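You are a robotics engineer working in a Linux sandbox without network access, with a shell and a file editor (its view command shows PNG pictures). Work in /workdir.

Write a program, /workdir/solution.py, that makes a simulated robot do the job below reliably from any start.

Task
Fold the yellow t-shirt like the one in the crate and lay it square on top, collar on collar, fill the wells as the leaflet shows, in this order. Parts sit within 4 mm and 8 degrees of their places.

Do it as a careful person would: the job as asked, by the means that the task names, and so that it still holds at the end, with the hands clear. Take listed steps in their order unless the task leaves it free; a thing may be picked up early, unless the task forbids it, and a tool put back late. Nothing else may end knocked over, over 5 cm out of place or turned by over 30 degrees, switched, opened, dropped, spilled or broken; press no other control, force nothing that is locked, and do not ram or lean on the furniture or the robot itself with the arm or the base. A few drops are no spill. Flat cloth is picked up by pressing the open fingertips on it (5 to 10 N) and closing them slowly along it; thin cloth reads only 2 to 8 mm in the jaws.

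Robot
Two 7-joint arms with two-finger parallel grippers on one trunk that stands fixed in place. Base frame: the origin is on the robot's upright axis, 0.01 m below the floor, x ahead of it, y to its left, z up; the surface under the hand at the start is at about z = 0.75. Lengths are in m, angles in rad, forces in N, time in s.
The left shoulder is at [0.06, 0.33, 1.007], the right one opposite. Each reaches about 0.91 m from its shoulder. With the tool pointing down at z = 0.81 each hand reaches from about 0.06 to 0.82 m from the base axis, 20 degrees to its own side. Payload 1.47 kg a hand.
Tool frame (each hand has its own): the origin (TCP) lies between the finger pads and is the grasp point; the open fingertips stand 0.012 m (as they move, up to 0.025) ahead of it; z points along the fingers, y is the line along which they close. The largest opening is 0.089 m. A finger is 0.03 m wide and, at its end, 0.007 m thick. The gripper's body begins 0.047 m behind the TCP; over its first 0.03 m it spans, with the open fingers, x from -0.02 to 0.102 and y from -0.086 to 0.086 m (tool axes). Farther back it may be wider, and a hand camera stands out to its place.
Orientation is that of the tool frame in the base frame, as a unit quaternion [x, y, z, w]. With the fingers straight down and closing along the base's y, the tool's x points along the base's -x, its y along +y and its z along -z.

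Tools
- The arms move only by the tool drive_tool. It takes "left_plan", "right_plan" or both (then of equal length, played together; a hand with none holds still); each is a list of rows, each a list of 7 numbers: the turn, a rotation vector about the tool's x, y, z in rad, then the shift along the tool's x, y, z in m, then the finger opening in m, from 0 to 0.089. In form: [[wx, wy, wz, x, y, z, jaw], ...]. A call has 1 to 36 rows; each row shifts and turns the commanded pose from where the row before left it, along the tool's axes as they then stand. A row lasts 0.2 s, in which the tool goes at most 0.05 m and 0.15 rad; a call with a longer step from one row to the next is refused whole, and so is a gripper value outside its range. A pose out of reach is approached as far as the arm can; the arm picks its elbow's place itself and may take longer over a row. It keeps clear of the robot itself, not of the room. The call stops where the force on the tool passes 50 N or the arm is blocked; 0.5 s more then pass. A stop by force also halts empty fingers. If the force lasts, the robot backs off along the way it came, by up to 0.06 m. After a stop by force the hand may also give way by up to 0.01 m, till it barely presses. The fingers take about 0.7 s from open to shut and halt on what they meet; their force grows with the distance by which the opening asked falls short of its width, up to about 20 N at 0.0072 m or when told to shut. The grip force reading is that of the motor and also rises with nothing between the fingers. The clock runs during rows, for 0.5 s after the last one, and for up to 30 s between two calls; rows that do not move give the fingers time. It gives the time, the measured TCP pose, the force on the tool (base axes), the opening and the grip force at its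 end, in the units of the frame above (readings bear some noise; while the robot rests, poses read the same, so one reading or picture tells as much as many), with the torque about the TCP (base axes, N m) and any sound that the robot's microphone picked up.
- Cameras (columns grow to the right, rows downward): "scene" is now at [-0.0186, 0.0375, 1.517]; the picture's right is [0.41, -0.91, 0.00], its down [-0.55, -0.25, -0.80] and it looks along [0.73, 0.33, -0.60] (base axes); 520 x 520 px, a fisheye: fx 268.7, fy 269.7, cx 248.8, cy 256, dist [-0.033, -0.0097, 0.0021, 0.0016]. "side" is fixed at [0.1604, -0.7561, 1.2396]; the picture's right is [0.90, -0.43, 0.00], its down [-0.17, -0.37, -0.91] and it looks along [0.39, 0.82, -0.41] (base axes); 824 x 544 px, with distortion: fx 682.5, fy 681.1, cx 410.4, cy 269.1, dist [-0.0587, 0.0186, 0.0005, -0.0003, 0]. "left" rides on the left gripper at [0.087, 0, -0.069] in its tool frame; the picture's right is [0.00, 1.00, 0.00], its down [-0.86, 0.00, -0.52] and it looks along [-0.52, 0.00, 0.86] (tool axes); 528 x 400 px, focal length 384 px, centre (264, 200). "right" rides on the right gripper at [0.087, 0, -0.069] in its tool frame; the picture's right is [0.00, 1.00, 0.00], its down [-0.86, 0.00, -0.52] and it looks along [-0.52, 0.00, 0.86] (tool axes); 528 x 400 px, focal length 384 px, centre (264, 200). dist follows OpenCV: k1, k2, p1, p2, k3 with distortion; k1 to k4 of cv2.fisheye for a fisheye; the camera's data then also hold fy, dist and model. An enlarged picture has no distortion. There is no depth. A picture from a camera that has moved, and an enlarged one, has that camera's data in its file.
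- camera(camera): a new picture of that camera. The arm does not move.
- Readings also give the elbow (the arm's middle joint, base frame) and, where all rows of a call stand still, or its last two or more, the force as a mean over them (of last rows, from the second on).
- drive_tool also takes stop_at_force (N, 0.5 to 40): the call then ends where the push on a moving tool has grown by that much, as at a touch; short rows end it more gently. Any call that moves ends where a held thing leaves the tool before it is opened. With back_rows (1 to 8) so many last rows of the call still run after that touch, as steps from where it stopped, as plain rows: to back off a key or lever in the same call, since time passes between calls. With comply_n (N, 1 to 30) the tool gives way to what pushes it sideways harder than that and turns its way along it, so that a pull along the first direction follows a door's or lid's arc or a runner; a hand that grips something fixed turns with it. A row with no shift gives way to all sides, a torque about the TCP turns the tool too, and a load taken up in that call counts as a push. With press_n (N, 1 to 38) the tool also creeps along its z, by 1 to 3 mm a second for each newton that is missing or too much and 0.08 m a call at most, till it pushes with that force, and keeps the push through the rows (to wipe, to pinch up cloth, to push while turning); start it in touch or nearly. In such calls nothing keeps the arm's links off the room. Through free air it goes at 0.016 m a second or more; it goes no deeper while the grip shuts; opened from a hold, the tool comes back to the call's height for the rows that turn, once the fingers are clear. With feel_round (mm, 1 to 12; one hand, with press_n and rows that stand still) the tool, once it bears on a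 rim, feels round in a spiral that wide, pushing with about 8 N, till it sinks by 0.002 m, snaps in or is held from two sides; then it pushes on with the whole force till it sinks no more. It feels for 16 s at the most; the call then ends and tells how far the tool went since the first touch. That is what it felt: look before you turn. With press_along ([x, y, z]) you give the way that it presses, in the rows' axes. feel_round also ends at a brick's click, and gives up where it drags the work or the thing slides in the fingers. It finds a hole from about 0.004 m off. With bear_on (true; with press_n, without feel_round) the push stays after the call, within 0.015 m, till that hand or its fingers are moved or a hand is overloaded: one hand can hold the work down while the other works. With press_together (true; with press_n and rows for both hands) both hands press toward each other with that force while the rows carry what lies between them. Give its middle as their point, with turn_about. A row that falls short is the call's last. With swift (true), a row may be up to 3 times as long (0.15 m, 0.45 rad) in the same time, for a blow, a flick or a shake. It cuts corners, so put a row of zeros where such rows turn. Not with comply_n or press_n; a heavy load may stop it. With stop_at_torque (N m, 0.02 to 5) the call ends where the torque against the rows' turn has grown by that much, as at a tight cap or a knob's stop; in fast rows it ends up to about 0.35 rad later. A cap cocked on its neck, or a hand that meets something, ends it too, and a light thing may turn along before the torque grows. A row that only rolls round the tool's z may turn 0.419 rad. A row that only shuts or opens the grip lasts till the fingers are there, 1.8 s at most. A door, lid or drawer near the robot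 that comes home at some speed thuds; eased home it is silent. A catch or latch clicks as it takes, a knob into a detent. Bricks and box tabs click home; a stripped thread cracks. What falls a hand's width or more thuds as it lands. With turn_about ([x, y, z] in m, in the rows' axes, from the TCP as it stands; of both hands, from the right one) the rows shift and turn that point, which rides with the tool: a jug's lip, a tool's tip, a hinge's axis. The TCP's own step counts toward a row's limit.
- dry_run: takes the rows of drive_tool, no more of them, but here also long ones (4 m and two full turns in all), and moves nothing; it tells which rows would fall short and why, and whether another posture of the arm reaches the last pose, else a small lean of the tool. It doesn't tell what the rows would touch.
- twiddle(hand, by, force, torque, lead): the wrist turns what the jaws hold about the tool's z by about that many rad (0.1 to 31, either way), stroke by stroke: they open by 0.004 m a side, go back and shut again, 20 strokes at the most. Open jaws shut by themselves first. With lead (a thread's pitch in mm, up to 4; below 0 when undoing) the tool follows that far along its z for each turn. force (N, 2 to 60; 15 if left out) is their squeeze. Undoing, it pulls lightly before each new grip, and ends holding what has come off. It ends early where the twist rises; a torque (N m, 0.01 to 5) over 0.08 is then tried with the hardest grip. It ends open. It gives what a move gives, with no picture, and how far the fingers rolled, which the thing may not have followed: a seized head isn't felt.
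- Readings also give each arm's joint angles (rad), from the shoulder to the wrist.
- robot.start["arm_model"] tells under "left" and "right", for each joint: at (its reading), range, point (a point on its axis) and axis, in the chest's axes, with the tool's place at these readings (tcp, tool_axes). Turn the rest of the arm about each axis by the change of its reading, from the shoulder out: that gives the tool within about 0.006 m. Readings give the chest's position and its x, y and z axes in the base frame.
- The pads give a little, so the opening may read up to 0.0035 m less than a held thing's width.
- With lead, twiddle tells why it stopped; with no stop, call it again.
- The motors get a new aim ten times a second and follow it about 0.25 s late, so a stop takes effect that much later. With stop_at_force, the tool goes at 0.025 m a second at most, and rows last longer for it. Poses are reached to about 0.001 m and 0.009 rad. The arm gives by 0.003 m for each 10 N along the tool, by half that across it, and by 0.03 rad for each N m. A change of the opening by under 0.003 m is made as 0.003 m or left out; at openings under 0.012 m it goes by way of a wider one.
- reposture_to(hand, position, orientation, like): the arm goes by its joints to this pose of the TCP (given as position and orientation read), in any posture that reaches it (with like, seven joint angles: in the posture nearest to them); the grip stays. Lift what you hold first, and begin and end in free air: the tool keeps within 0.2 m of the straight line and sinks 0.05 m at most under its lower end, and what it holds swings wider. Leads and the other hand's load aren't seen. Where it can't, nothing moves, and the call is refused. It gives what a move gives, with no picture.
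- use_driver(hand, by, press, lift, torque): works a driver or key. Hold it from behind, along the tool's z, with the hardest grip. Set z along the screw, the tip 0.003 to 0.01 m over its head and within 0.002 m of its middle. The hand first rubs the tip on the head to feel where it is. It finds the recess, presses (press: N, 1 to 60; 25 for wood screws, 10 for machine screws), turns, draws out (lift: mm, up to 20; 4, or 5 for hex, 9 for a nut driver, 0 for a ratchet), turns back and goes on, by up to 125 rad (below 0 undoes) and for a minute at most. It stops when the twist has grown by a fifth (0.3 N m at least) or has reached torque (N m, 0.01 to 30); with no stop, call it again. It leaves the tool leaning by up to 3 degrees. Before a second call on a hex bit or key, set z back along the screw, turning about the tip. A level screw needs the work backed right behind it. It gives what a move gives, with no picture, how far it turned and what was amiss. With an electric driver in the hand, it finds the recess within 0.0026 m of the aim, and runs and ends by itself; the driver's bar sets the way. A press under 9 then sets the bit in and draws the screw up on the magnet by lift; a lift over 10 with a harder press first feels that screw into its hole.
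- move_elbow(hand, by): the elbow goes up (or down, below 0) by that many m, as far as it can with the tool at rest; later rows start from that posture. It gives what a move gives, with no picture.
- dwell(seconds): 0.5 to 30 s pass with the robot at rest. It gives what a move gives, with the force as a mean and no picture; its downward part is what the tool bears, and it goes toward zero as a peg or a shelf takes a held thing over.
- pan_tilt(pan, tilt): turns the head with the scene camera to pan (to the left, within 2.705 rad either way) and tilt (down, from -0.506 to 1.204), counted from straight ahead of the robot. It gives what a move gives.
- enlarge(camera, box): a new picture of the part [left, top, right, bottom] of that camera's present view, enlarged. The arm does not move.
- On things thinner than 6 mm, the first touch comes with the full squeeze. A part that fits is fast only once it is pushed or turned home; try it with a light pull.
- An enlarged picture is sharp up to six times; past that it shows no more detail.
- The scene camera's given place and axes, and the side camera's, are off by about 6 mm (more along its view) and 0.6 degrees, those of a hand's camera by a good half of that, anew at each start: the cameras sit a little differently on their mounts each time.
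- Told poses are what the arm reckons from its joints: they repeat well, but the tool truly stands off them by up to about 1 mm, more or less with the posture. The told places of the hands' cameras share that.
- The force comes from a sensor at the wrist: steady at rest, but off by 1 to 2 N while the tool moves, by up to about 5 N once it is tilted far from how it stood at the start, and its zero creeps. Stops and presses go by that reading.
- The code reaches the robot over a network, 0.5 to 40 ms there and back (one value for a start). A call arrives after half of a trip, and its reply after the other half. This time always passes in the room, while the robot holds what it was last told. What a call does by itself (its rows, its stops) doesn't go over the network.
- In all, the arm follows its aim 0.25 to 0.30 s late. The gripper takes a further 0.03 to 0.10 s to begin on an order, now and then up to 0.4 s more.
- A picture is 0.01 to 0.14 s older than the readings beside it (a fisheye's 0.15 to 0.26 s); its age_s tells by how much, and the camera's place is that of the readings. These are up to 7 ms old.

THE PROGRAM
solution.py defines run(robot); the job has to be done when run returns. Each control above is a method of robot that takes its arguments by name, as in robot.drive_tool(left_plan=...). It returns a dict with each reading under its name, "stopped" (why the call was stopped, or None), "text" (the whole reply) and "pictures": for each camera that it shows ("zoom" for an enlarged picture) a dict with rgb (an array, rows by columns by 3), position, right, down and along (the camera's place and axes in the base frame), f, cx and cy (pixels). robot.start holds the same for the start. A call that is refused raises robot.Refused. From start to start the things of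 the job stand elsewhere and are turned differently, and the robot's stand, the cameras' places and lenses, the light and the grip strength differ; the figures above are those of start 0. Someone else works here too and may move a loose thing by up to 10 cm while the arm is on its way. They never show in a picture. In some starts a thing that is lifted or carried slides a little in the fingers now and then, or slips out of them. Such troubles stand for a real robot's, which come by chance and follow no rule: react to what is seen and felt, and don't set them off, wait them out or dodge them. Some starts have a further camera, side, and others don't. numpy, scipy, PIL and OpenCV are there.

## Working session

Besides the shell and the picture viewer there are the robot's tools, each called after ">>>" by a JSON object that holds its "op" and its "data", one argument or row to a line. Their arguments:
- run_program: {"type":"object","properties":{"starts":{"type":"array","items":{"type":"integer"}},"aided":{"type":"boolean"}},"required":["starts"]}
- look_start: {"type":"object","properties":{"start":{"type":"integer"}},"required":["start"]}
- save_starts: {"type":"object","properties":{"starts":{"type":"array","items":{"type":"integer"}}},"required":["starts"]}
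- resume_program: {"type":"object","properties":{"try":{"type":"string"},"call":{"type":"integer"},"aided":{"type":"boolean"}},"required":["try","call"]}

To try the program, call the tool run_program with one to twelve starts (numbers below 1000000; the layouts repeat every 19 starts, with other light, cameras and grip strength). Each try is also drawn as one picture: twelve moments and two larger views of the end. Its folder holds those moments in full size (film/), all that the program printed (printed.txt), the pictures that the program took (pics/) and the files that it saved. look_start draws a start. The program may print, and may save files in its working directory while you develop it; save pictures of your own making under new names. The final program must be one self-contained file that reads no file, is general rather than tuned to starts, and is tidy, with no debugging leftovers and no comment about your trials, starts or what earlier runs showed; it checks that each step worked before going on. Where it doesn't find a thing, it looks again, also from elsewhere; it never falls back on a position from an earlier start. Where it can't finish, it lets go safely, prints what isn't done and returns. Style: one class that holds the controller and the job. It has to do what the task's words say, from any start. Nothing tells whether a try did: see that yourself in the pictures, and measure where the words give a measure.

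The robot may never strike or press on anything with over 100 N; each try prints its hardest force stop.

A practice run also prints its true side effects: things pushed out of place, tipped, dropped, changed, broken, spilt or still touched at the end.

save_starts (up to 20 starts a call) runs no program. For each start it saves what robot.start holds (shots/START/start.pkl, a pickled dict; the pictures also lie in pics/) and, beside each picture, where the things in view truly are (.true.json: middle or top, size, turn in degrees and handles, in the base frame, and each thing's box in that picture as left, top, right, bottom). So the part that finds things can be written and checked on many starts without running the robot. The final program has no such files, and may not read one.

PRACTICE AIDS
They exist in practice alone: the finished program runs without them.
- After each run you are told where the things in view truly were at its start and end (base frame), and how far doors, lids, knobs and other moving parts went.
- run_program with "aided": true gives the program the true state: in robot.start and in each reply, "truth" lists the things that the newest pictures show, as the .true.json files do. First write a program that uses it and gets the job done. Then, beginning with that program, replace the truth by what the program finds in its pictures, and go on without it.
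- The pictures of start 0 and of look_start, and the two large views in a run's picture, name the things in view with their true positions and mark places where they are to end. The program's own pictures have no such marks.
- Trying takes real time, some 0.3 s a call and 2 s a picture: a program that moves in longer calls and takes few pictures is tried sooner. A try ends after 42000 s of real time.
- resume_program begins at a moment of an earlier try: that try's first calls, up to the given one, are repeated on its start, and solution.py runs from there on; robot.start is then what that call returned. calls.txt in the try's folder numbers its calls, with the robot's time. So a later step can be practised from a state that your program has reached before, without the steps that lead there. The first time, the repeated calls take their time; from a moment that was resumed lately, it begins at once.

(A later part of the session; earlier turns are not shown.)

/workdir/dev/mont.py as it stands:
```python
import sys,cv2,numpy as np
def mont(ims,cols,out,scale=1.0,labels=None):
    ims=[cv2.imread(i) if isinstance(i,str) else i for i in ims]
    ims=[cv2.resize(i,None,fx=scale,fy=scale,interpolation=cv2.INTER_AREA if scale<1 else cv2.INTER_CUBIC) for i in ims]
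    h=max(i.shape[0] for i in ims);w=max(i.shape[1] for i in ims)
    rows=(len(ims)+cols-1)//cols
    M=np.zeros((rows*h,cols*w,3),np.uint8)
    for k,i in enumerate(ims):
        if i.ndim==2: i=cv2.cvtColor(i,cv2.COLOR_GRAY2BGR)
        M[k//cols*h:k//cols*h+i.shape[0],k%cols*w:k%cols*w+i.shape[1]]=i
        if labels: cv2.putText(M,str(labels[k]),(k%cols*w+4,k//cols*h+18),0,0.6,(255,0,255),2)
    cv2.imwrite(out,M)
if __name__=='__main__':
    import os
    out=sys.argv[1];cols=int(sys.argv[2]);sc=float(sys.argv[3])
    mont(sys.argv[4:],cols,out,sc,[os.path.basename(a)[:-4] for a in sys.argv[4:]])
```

View /workdir/tmp/a.png

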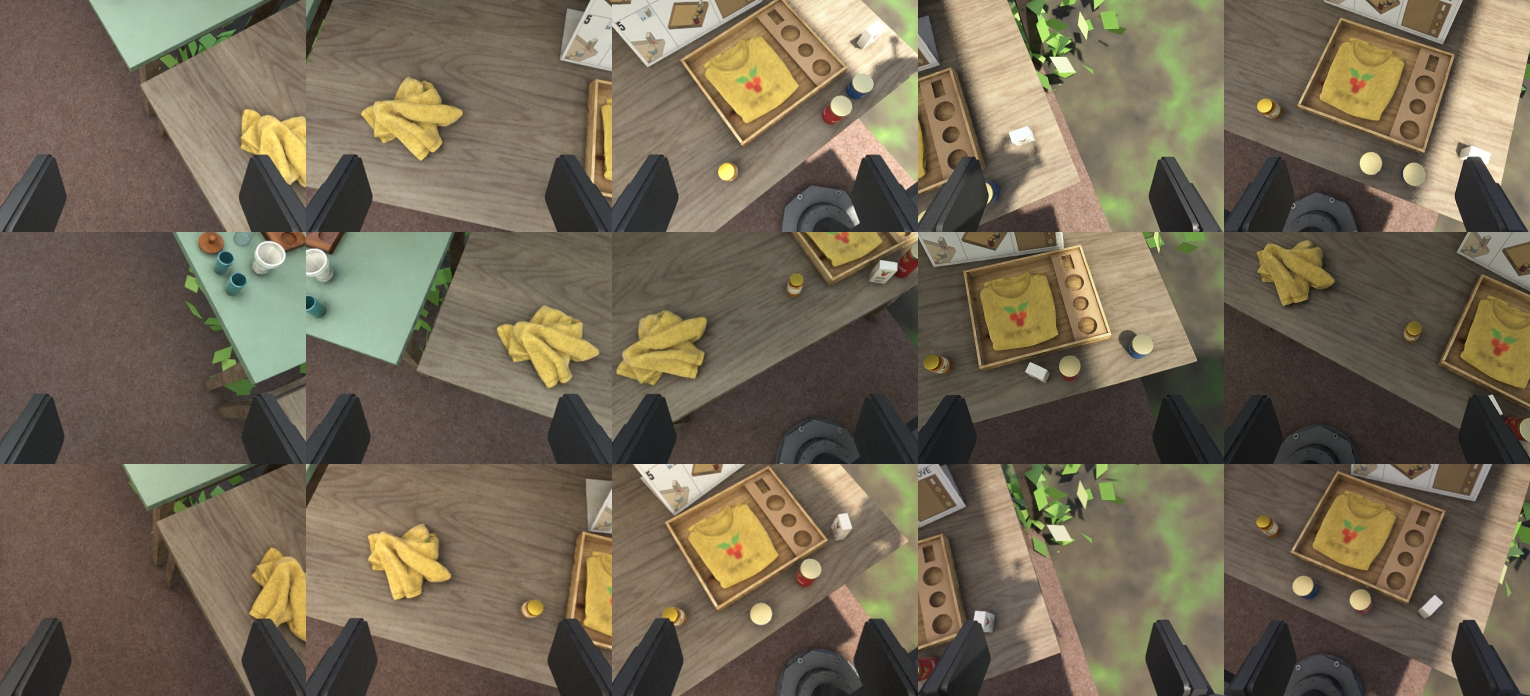

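```bash
cd /workdir && ls && ls src dev runs | head -150 && cat mk.sh && wc -l src/*
```

```text
dev
mk.sh
pics
runs
shots
solution.py
src
start0
tmp
dev:
__pycache__
base.py
cam.py
d1.py
e1.py
e10.py
e11.py
e12.py
e13.py
e2.py
e3.py
e4.py
e5.py
e6.py
e7.py
e8.py
e9.py
hm.py
lib2.py
lib3.py
mont.py
off.py
show.py
sol.py
tail.py
truth.py
w.sh

runs:
002_start4
003_start2
004_start12
004_start2
004_start8
005_start11
005_start12
005_start13
005_start15
005_start16
005_start18
005_start24
005_start27
005_start3
005_start30
005_start5
005_start8
006_start100
006_start108
006_start13
006_start24
006_start32
006_start43
006_start5
006_start51
006_start62
006_start70
006_start81
006_start89
007_start100
007_start108
007_start13
007_start24
007_start27
007_start43
007_start5
007_start51
007_start62
007_start70
007_start8
007_start81
008_start12
008_start13
008_start15
008_start16
008_start18
008_start24
008_start27
008_start31
008_start34
008_start35
008_start5
008_start8
009_start12
009_start13
009_start15
009_start16
009_start18
009_start24
009_start27
009_start31
009_start34
009_start35
009_start5
009_start8
010_start12
010_start13
010_start15
010_start16
010_start18
010_start24
010_start27
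010_start31
010_start34
010_start35
010_start5
010_start8
011_start12
011_start13
011_start15
011_start16
011_start18
011_start24
011_start27
011_start31
011_start34
011_start35
011_start5
011_start8
012_start12
012_start13
012_start15
012_start16
012_start18
012_start24
012_start27
012_start31
012_start34
012_start35
012_start5
012_start8
013_start12
013_start15
013_start16
013_start18
013_start24
013_start27
013_start31
013_start34
013_start35
013_start43
013_start5
013_start8
014_start12
014_start15
014_start16
014_start18
014_start24
014_start27
014_start31
cd /workdir; cat src/[0-9]*.py > dev/sol.py; cat dev/sol.py "$@" > solution.py; python3 -c "import solution"
   12 src/00_head.py
   72 src/05_util.py
  219 src/10_motion.py
   29 src/20_see.py
  332 total
```

```bash
cd /workdir && cat src/00_head.py src/05_util.py src/10_motion.py src/20_see.py
```

```text
"""Pack a gift crate: fold a t-shirt onto the one in the crate, then stand four parts in their wells."""
import cv2
import numpy as np
from scipy.optimize import least_squares, minimize
from scipy.spatial.transform import Rotation

HANDS = ('left', 'right')
UP = np.array([0.0, 0.0, 1.0])
WIDE = 0.089                                # largest opening of the jaws
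LENS = np.array([0.087, 0.0, -0.069])       # hand camera in the tool frame
LENS_TILT = 0.543                           # lean of the tool at which its camera looks straight down
WRIST_REACH = 0.632                         # usable distance from shoulder to wrist


def unit(v):
    v = np.asarray(v, float)
    return v / max(np.linalg.norm(v), 1e-9)


def norm(v):
    return np.linalg.norm(v, axis=-1)


def heading(v):
    return float(np.arctan2(v[1], v[0]))


def ray(angle):
    return np.stack([np.cos(angle), np.sin(angle)], -1)


def wrap(angle, period=2 * np.pi):
    return (angle + period / 2) % period - period / 2


def at(xy, z):
    """Points of the plane, set at height z."""
    xy = np.asarray(xy, float)
    return np.concatenate([xy, np.broadcast_to(np.asarray(z, float)[..., None], xy.shape[:-1] + (1,))], -1)


def outward(frame, points):
    """Points given in a plane frame (x, y, turn), in the frame around it."""
    c, s = ray(frame[2])
    return np.asarray(points, float) @ np.array([[c, s], [-s, c]]) + frame[:2]


def inward(frame, points):
    c, s = ray(frame[2])
    return (np.asarray(points, float) - frame[:2]) @ np.array([[c, -s], [s, c]])


def tilt(lean, toward):
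    """The turn that swings something pointing down toward the given heading."""
    return Rotation.from_rotvec(lean * np.array([np.sin(toward), -np.cos(toward), 0.0]))


def tool(yaw, lean=0.0, toward=None):
    """Fingers down with the camera side toward yaw, then leaning toward yaw or another heading."""
    return tilt(lean, yaw if toward is None else toward) * Rotation.from_euler('xz', [np.pi, yaw])


def grid(low, high, cell):
    """Points of a rectangle of the plane, as an array of x by y by 2."""
    return np.stack(np.meshgrid(*[np.arange(a, b, cell) for a, b in zip(low, high)], indexing='ij'), -1)


def disc(radius):
    return cv2.getStructuringElement(cv2.MORPH_ELLIPSE, (2 * radius + 1,) * 2)


def blobs(mask):
    """The connected pieces of a mask, largest first."""
    count, labels, stats, _ = cv2.connectedComponentsWithStats(mask.astype(np.uint8))
    return [labels == i for i in sorted(range(1, count), key=lambda i: -stats[i, cv2.CC_STAT_AREA])[:12]]


def colours(rgb):
    """Masks of the colours that matter here."""
    r, g, b = np.moveaxis(cv2.GaussianBlur(rgb.astype(np.float32), (0, 0), 0.8) + 4, -1, 0)
    return dict(yellow=(b < 0.66 * g) & (g > 0.72 * r) & (g < 1.06 * r) & (g > 35),
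                red=(r > 1.6 * g) & (r > 1.6 * b) & (r > 35),
                green=(g > 1.08 * r) & (g > 1.25 * b) & (g > 35),
                blue=(b > 1.5 * r) & (b > 1.15 * g) & (b > 25))


class Packer:
    """Controller and job. Once the bench is found, x runs from its front edge to the back,
    y from the crate's left wall to the left and z from its top upward."""

    def __init__(self, robot):
        self.robot = robot
        self.last = robot.start
        self.origin = np.array([0.0, 0.0, 0.745])
        self.axes = Rotation.identity()
        self.jaw = {h: WIDE for h in HANDS}
        self.holding = set()
        self.mount = {h: np.zeros(6) for h in HANDS}
        self.crate = None
        self.pile = None
        self.parts = {}
        self.done = []

    # ------------------------------------------------------------------ moving

    def local(self, point):
        return self.axes.inv().apply(np.asarray(point, float) - self.origin)

    def pose(self, h):
        return self.local(self.last[h + '_position']), self.axes.inv() * Rotation.from_quat(self.last[h + '_orientation'])

    def width(self, h):
        return self.last[h + '_grip_width']

    def load(self, h):
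        return self.last[h + '_wrist_force'][2]

    def shoulder(self, h):
        return self.local([0.06, 0.33 if h == 'left' else -0.33, 1.007])

    def bearing(self, h, point):
        return heading(np.asarray(point)[:2] - self.shoulder(h)[:2])

    def distance(self, h, point):
        return float(norm(np.asarray(point)[:2] - self.shoulder(h)[:2]))

    def stretch(self, h, p, R):
        """How far the wrist is from the shoulder with the tool at this pose."""
        z = R.apply(UP)
        v = p - 0.247 * z - self.shoulder(h)
        return float(np.hypot(v @ z, norm(v - (v @ z) * z) - 0.076))

    @staticmethod
    def tip(jaw):
        """How far the fingertips stand ahead of the TCP at this opening."""
        return np.sqrt(0.055 ** 2 - (jaw / 2 - 0.009) ** 2) - 0.030

    def fingertips(self, h):
        p, R = self.pose(h)
        return p + R.apply(UP * self.tip(self.jaw[h]))

    def tips_at(self, xy, z, R, jaw):
        """The way point that has the fingertips over xy, their lowest corner at height z."""
        low = abs(R.apply([0.015, 0, 0])[2]) + abs(R.apply([0, jaw / 2 + 0.004, 0])[2])
        return at(xy, z + low) - R.apply(UP * self.tip(jaw)), R, jaw

    def over(self, h, xy, z, yaw, jaw=0.0, lean=0.0):
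        """Like tips_at, with the tool leaning away from the shoulder as much as the reach asks for."""
        for lean in np.arange(lean, 1.7, 0.03):
            way = self.tips_at(xy, z, tool(yaw, lean, self.bearing(h, xy)), jaw)
            if self.stretch(h, *way[:2]) < WRIST_REACH - 0.006 or lean > 1.0 + 2.5 * z:
                break
        return way

    def yaw(self, h):
        """Heading of the tool's camera side, counted so that it lies within the wrist's turn."""
        p, R = self.pose(h)
        return self.yaw_of(h, p, R)

    def yaw_of(self, h, p, R):
        q = R.as_quat()
        return self.bearing(h, p) + wrap(2 * np.arctan2(q[1], q[0]) - self.bearing(h, p))

    def rows(self, ways, step, turn):
        """Rows of drive_tool that lead through way points (position, orientation, opening)."""
        now = {h: (*self.pose(h), self.jaw[h]) for h in ways}
        rows = {h: [] for h in ways}
        for goals in zip(*ways.values()):
            goals = dict(zip(ways, goals))
            spin = {h: (now[h][1].inv() * goals[h][1]).as_rotvec() for h in ways}
            n = int(max(max(norm(goals[h][0] - now[h][0]) / step, norm(spin[h]) / turn) for h in ways)) + 1
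            for h in ways:
                (p, R, jaw), (q, _, opening) = now[h], goals[h]
                for i in range(n):
                    shift = (R * Rotation.from_rotvec(spin[h] * i / n)).inv().apply((q - p) / n)
                    gap = np.clip(jaw + (opening - jaw) * (i + 1) / n, 0, WIDE)
                    rows[h].append([float(x) for x in (*spin[h] / n, *shift, gap)])
            now = goals
        return rows

    def move(self, ways, step=0.048, rest=0, **options):
        """Drive through way points, {hand: [way, ...]}. Tells whether a stop that was asked for ended it.
        Raises RuntimeError where something held is lost or the arm is stopped by anything else."""
        swift = step > 0.05
        if swift:
            options['swift'] = True
        rows = self.rows(ways, step, 0.4 if swift else 0.148)
        for h in ways:
            rows[h] += [[0.0] * 6 + rows[h][-1][6:]] * rest
        for first in range(0, len(rows[h]), 36):
            plans = {h + '_plan': rows[h][first:first + 36] for h in ways}
            self.last = self.robot.drive_tool(**plans, **options)
            self.jaw.update({h: plans[h + '_plan'][-1][6] for h in ways})
            why = self.last['stopped']
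            if not why:
                continue
            if 'left the tool' in why and not self.holding & set(ways):
                return self.move({h: w[-1:] for h, w in ways.items()}, step, rest, **options)
            if 'asked' in why:
                return True
            raise RuntimeError(why)
        return False

    def go(self, h, *ways, **options):
        return self.move({h: list(ways)}, **options)

    def shifted(self, h, by, jaw=None):
        p, R = self.pose(h)
        return p + by, R, self.jaw[h] if jaw is None else jaw

    def arrived(self, h, way, within=0.004):
        p, R = self.pose(h)
        return norm(p - way[0]) < within and (R.inv() * way[1]).magnitude() < 0.06

    def reposture(self, h, way):
        """Go to a pose by the joints, ending with the elbow up and the wrist near the middle of its turn."""
        p = self.axes.apply(way[0]) + self.origin
        swing = heading(p[:2] - self.axes.apply(self.shoulder(h))[:2] - self.origin[:2])
        swing *= self.robot.start.get('arm_model', {}).get(h, {}).get('axis', [UP if h == 'right' else -UP])[0][2]
        self.last = self.robot.reposture_to(hand=h, position=p.tolist(), like=[float(swing), 0, 0, 1.5, 0, 1.0, 0],
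                                            orientation=(self.axes * way[1]).as_quat().tolist())

    def travel(self, goals, clear=0.17, step=0.13):
        """Take hands through free air to {hand: way}: up to a clear height, across, and down."""
        ways = {}
        for h, (q, S, jaw) in goals.items():
            p, R = self.pose(h)
            a, b = self.yaw(h), self.yaw_of(h, q, S)
            leans = [(X * tool(y).inv()).as_rotvec() for X, y in ((R, a), (S, b))]
            p, top = at(p[:2], max(p[2], clear)), at(q[:2], max(q[2], clear))
            middle = Rotation.from_rotvec(np.mean(leans, 0)) * tool((a + b) / 2)
            ways[h] = [(p, R, self.jaw[h]), ((p + top) / 2, middle, jaw), (top, S, jaw), (q, S, jaw)]
        keep = [any(self.pose(h)[0][2] < clear - 0.005 for h in goals), True, True,
                any(goal[0][2] < clear for goal in goals.values())]
        self.move({h: [w for w, k in zip(ways[h], keep) if k] for h in goals}, step)
        for h, goal in goals.items():
            if not self.arrived(h, goal, 0.008):
                self.go(h, self.shifted(h, UP * max(0.0, clear + 0.05 - self.pose(h)[0][2])))
                self.reposture(h, (at(goal[0][:2], max(goal[0][2], clear + 0.05)), goal[1]))
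                self.go(h, goal)

    def rest_pose(self, h):
        side = 1 if h == 'left' else -1
        out = side * 0.5 - self.axes.as_rotvec()[2]
        return at(self.shoulder(h)[:2] + 0.36 * ray(out), 0.33), tool(out, 0.2), WIDE

    def park(self, *hands):
        self.travel({h: self.rest_pose(h) for h in hands})

    # ------------------------------------------------------------------ pictures

    def picture(self, h):
        """A picture of a hand's camera, with what is needed to project into it."""
        shot = self.robot.camera(camera=h)['pictures'][h]
        return dict(hand=h, rgb=np.ascontiguousarray(shot['rgb']), f=shot['f'], position=np.array(shot['position']),
                    centre=np.array([shot['cx'], shot['cy']]) - 0.5,
                    axes=np.array([shot['right'], shot['down'], shot['along']]).T)

    def camera(self, shot):
        """Place and axes of a picture's camera, corrected for how it sits on its mount."""
        mount = self.mount[shot['hand']]
        axes = self.axes.inv().as_matrix() @ shot['axes'] @ Rotation.from_rotvec(mount[3:]).as_matrix()
        return self.local(shot['position'] + shot['axes'] @ mount[:3]), axes

    def project(self, shot, points):
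        eye, axes = self.camera(shot)
        v = (points - eye) @ axes
        return (shot['f'] * v[..., :2] / np.maximum(v[..., 2:], 1e-3) + shot['centre']).astype(np.float32)

    def sight(self, shot, pixels):
        """The camera's place and the directions in which it sees these pixels."""
        eye, axes = self.camera(shot)
        v = at((pixels - shot['centre']) / shot['f'], 1.0) @ axes.T
        return eye, v / norm(v)[..., None]

    @staticmethod
    def unhidden(shot):
        """1 where the open fingers do not cover the picture."""
        seen = np.ones(shot['rgb'].shape[:2], np.float32)
        finger = np.array([[1.2, 0.8], [1.2, 0.6], [0.60, 0.10], [0.38, 0.10], [0.30, 0.34], [0.36, 0.8]])
        for side in (1, -1):
            cv2.fillPoly(seen, [(finger * [side, 1] * shot['f'] + shot['centre']).astype(np.int32)], 0)
        return seen

    def sample(self, shot, image, points):
        """What an image made from this picture holds at a 2-D array of points."""
        return cv2.remap(image, self.project(shot, points), None, cv2.INTER_LINEAR)

    def view_pose(self, h, xy, distance, yaw, slant=0.0):
        """The pose that looks at xy from as nearly overhead as the arm allows."""
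        for slant in np.arange(slant, 1.2, 0.02):
            swing = tilt(slant, self.bearing(h, xy))
            R = swing * tool(yaw, LENS_TILT)
            p = at(xy, 0.0) + swing.apply(UP * distance) - R.apply(LENS)
            if self.stretch(h, p, R) < WRIST_REACH - 0.015:
                break
        return p, R, WIDE

    def look(self, h, xy, distance, yaw=None, slant=0.0):
        way = self.view_pose(h, xy, distance, self.bearing(h, xy) if yaw is None else yaw, slant)
        self.travel({h: way})
        self.go(h, way)
        return self.picture(h)

    # ------------------------------------------------------------------ finding the bench and the crate

    def find_print(self, shot, XY, z):
        """The berries printed on a shirt's chest as (x, y, heading toward the collar), or None."""
        seen = self.sample(shot, self.unhidden(shot), at(XY, z)) > 0.99
        tint = colours(self.sample(shot, shot['rgb'], at(XY, z)))
        cell = norm(XY[1, 0] - XY[0, 0])
        for berries in blobs(tint['red'] & seen):
            if not 5e-4 < berries.sum() * cell ** 2 < 4e-3:
                continue
            middle = XY[berries].mean(0)
            away = norm(XY - middle)
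            leaves = tint['green'] & seen & (away < 0.07)
            if (tint['yellow'] & seen)[(away > 0.05) & (away < 0.075)].mean() > 0.6 and leaves.sum() * cell ** 2 > 2e-4:
                return np.array([*middle, heading(XY[leaves].mean(0) - middle)])
        return None

    def search(self):
        """Look round with both hands until the folded shirt shows. Gives the rough frame of the crate."""
        for h, bearings in (('right', (0.3, -0.35)), ('left', (-0.4, 0.35)), ('right', (0.9, -1.0)), ('left', (1.1, -0.9))):
            for bearing in bearings:
                middle = self.shoulder(h)[:2] + 0.6 * ray(bearing)
                found = self.find_print(self.look(h, middle, 0.64, slant=0.3), grid(middle - 0.6, middle + 0.6, 0.003), 0.025)
                if found is not None:
                    self.park(h)
                    return np.array([*outward(found, [0.025, -0.06]), found[2]])
            self.park(h)
        raise RuntimeError('the crate is nowhere in sight')
```

```bash
cd /workdir && cat dev/d1.py dev/off.py dev/tail.py; cat runs/017_start2/log.txt; cat runs/017_start0/log.txt | tail -30
```

```text
def run(robot):
    import pickle
    b = Packer(robot); D = {}; T = {}
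    for h in HANDS: b.reposture(h, b.rest_pose(h))
    F = D['F'] = b.search()
    for h in HANDS:
        t = outward(F, [-0.15, -0.08] if h == 'right' else [-0.15, 0.25]); s = b.shoulder(h)[:2]; t = s + unit(t - s) * min(norm(t - s), 0.62); a = b.bearing(h, t)
        D[h] = [b.look(h, t, d, a + y, s) for d, y, s in ((0.5, 0, 0.1), (0.45, 1.3, 0.2), (0.42, 0, 0.55), (0.45, -1.3, 0.2))]
        if (b.distance('right', outward(F, [0.11, -0.135])) < 0.87) == (h == 'right'):
            D['wells'] = [b.look(h, outward(F, [0, -0.135]), 0.36)]
        b.park(h)
    D['truth'] = T; pickle.dump(D, open('d.pkl', 'wb'))
    r = robot.dry_run(left_plan=[[0, 0, 0, 0.9, 0, 0, 0.05]]); print({k: v for k, v in r.items()})
    r = robot.dry_run(left_plan=[[0, 0, 0, 0.01, 0, 0, 0.05]]); print({k: v for k, v in r.items()})
import sys,json,glob,pickle,os;sys.path.insert(0,'/workdir/dev')
os.system('cd /workdir; cat src/[0-9]*.py > dev/sol.py')
from sol import *
from mont import mont
np.set_printoptions(precision=4,suppress=True,linewidth=170)
class Fake: start={}
def shot(f):
    d=json.load(open(f[:-4]+'.json'))
    return dict(hand=f[:-4].split('_')[-1],rgb=cv2.imread(f)[...,::-1].copy(),f=d['f'],position=np.array(d['position']),centre=np.array([d['cx'],d['cy']])-0.5,axes=np.array([d['right'],d['down'],d['along']]).T,n=int(f.split('/')[-1].split('_')[0]))
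def shots(run):
    return sorted([shot(f) for f in glob.glob(f'/workdir/runs/{run}/pics/*t.png') if '/000_' not in f],key=lambda s:s['n'])
def show(ims,cols,sc=1,lab=None):
    mont([np.ascontiguousarray((i if i.ndim==3 else np.dstack([i]*3))[...,::-1]).astype(np.uint8) for i in ims],cols,'/workdir/tmp/a.png',sc,[str(x) for x in lab] if lab else ['']*len(ims))
_run = run
def run(robot):
    import sys, traceback
    out = sys.stdout
    sys.stdout = open('log.txt', 'w')
    try:
        _run(robot)
    except Exception:
        traceback.print_exc(file=sys.stdout); print(repr(sys.exc_info()[1]), file=out)
    finally:
        sys.stdout.close(); sys.stdout = out
{'stopped': None, 'text': 'left hand would fall short: row 1 (row 1: the arm is stretched; short by 0.587 m and 0.0 rad; no clear posture reaches the last pose from here)', 'left hand would fall short': 'row 1 (row 1: the arm is stretched; short by 0.587 m and 0.0 rad; no clear posture reaches the last pose from here)', 'truth': [{'name': 'yellow t-shirt', 'centre': [0.602, 0.454, 0.763], 'corners': [[0.715, 0.495, 0.74], [0.58, 0.602, 0.745], [0.48, 0.414, 0.742], [0.616, 0.321, 0.767]], 'top_z': 0.817, 'own_corners': [[0.548, 0.428, 0.743], [0.572, 0.476, 0.739], [0.614, 0.421, 0.738], [0.592, 0.599, 0.744]], 'lies_open': 0.2, 'neck': [0.64, 0.494, 0.739]}, {'name': 'coffee tin', 'centre': [0.542, -0.254, 0.785], 'size': [0.052, 0.052, 0.095], 'yaw': 74.0, 'tilt': 0, 'foot_top_z': [0.737, 0.832]}, {'name': 'honey jar', 'centre': [0.542, 0.045, 0.77], 'size': [0.044, 0.044, 0.065], 'yaw': -117.0, 'tilt': 0, 'foot_top_z': [0.737, 0.802]}, {'name': 'nut tin', 'centre': [0.546, -0.369, 0.765], 'size': [0.056, 0.056, 0.056], 'yaw': -167.0, 'tilt': 0, 'foot_top_z': [0.737, 0.793]}, {'name': 'soap carton', 'centre':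 [0.532, -0.102, 0.772], 'size': [0.05, 0.028, 0.07], 'yaw': -70.0, 'tilt': 0, 'foot_top_z': [0.737, 0.807]}], 'pictures': {}}
{'stopped': None, 'text': 'every row is in reach', 'every row is in reach': '', 'truth': [{'name': 'yellow t-shirt', 'centre': [0.602, 0.454, 0.763], 'corners': [[0.715, 0.495, 0.74], [0.58, 0.602, 0.745], [0.48, 0.414, 0.742], [0.616, 0.321, 0.767]], 'top_z': 0.817, 'own_corners': [[0.548, 0.428, 0.743], [0.572, 0.476, 0.739], [0.614, 0.421, 0.738], [0.592, 0.599, 0.744]], 'lies_open': 0.2, 'neck': [0.64, 0.494, 0.739]}, {'name': 'coffee tin', 'centre': [0.542, -0.254, 0.785], 'size': [0.052, 0.052, 0.095], 'yaw': 74.0, 'tilt': 0, 'foot_top_z': [0.737, 0.832]}, {'name': 'honey jar', 'centre': [0.542, 0.045, 0.77], 'size': [0.044, 0.044, 0.065], 'yaw': -117.0, 'tilt': 0, 'foot_top_z': [0.737, 0.802]}, {'name': 'nut tin', 'centre': [0.546, -0.369, 0.765], 'size': [0.056, 0.056, 0.056], 'yaw': -167.0, 'tilt': 0, 'foot_top_z': [0.737, 0.793]}, {'name': 'soap carton', 'centre': [0.532, -0.102, 0.772], 'size': [0.05, 0.028, 0.07], 'yaw': -70.0, 'tilt': 0, 'foot_top_z': [0.737, 0.807]}], 'pictures': {}}
Traceback (most recent call last):
  File "solution.py", line 354, in run
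    _run(robot)
    ~~~~^^^^^^^
  File "solution.py", line 341, in run
    D[h] = [b.look(h, t, d, a + y, s) for d, y, s in ((0.5, 0, 0.1), (0.45, 1.3, 0.2), (0.42, 0, 0.55), (0.45, -1.3, 0.2))]
            ~~~~~~^^^^^^^^^^^^^^^^^^^
  File "solution.py", line 301, in look
    self.travel({h: way})
    ~~~~~~~~~~~^^^^^^^^^^
  File "solution.py", line 239, in travel
    self.reposture(h, (at(goal[0][:2], max(goal[0][2], clear + 0.05)), goal[1]))
    ~~~~~~~~~~~~~~^^^^^^^^^^^^^^^^^^^^^^^^^^^^^^^^^^^^^^^^^^^^^^^^^^^^^^^^^^^^^^
  File "solution.py", line 220, in reposture
    self.last = self.robot.reposture_to(hand=h, position=p.tolist(), like=[float(swing), 0, 0, 1.5, 0, 1.0, 0],
                ~~~~~~~~~~~~~~~~~~~~~~~^^^^^^^^^^^^^^^^^^^^^^^^^^^^^^^^^^^^^^^^^^^^^^^^^^^^^^^^^^^^^^^^^^^^^^^^
Refused: it found no way there; nothing moved
```

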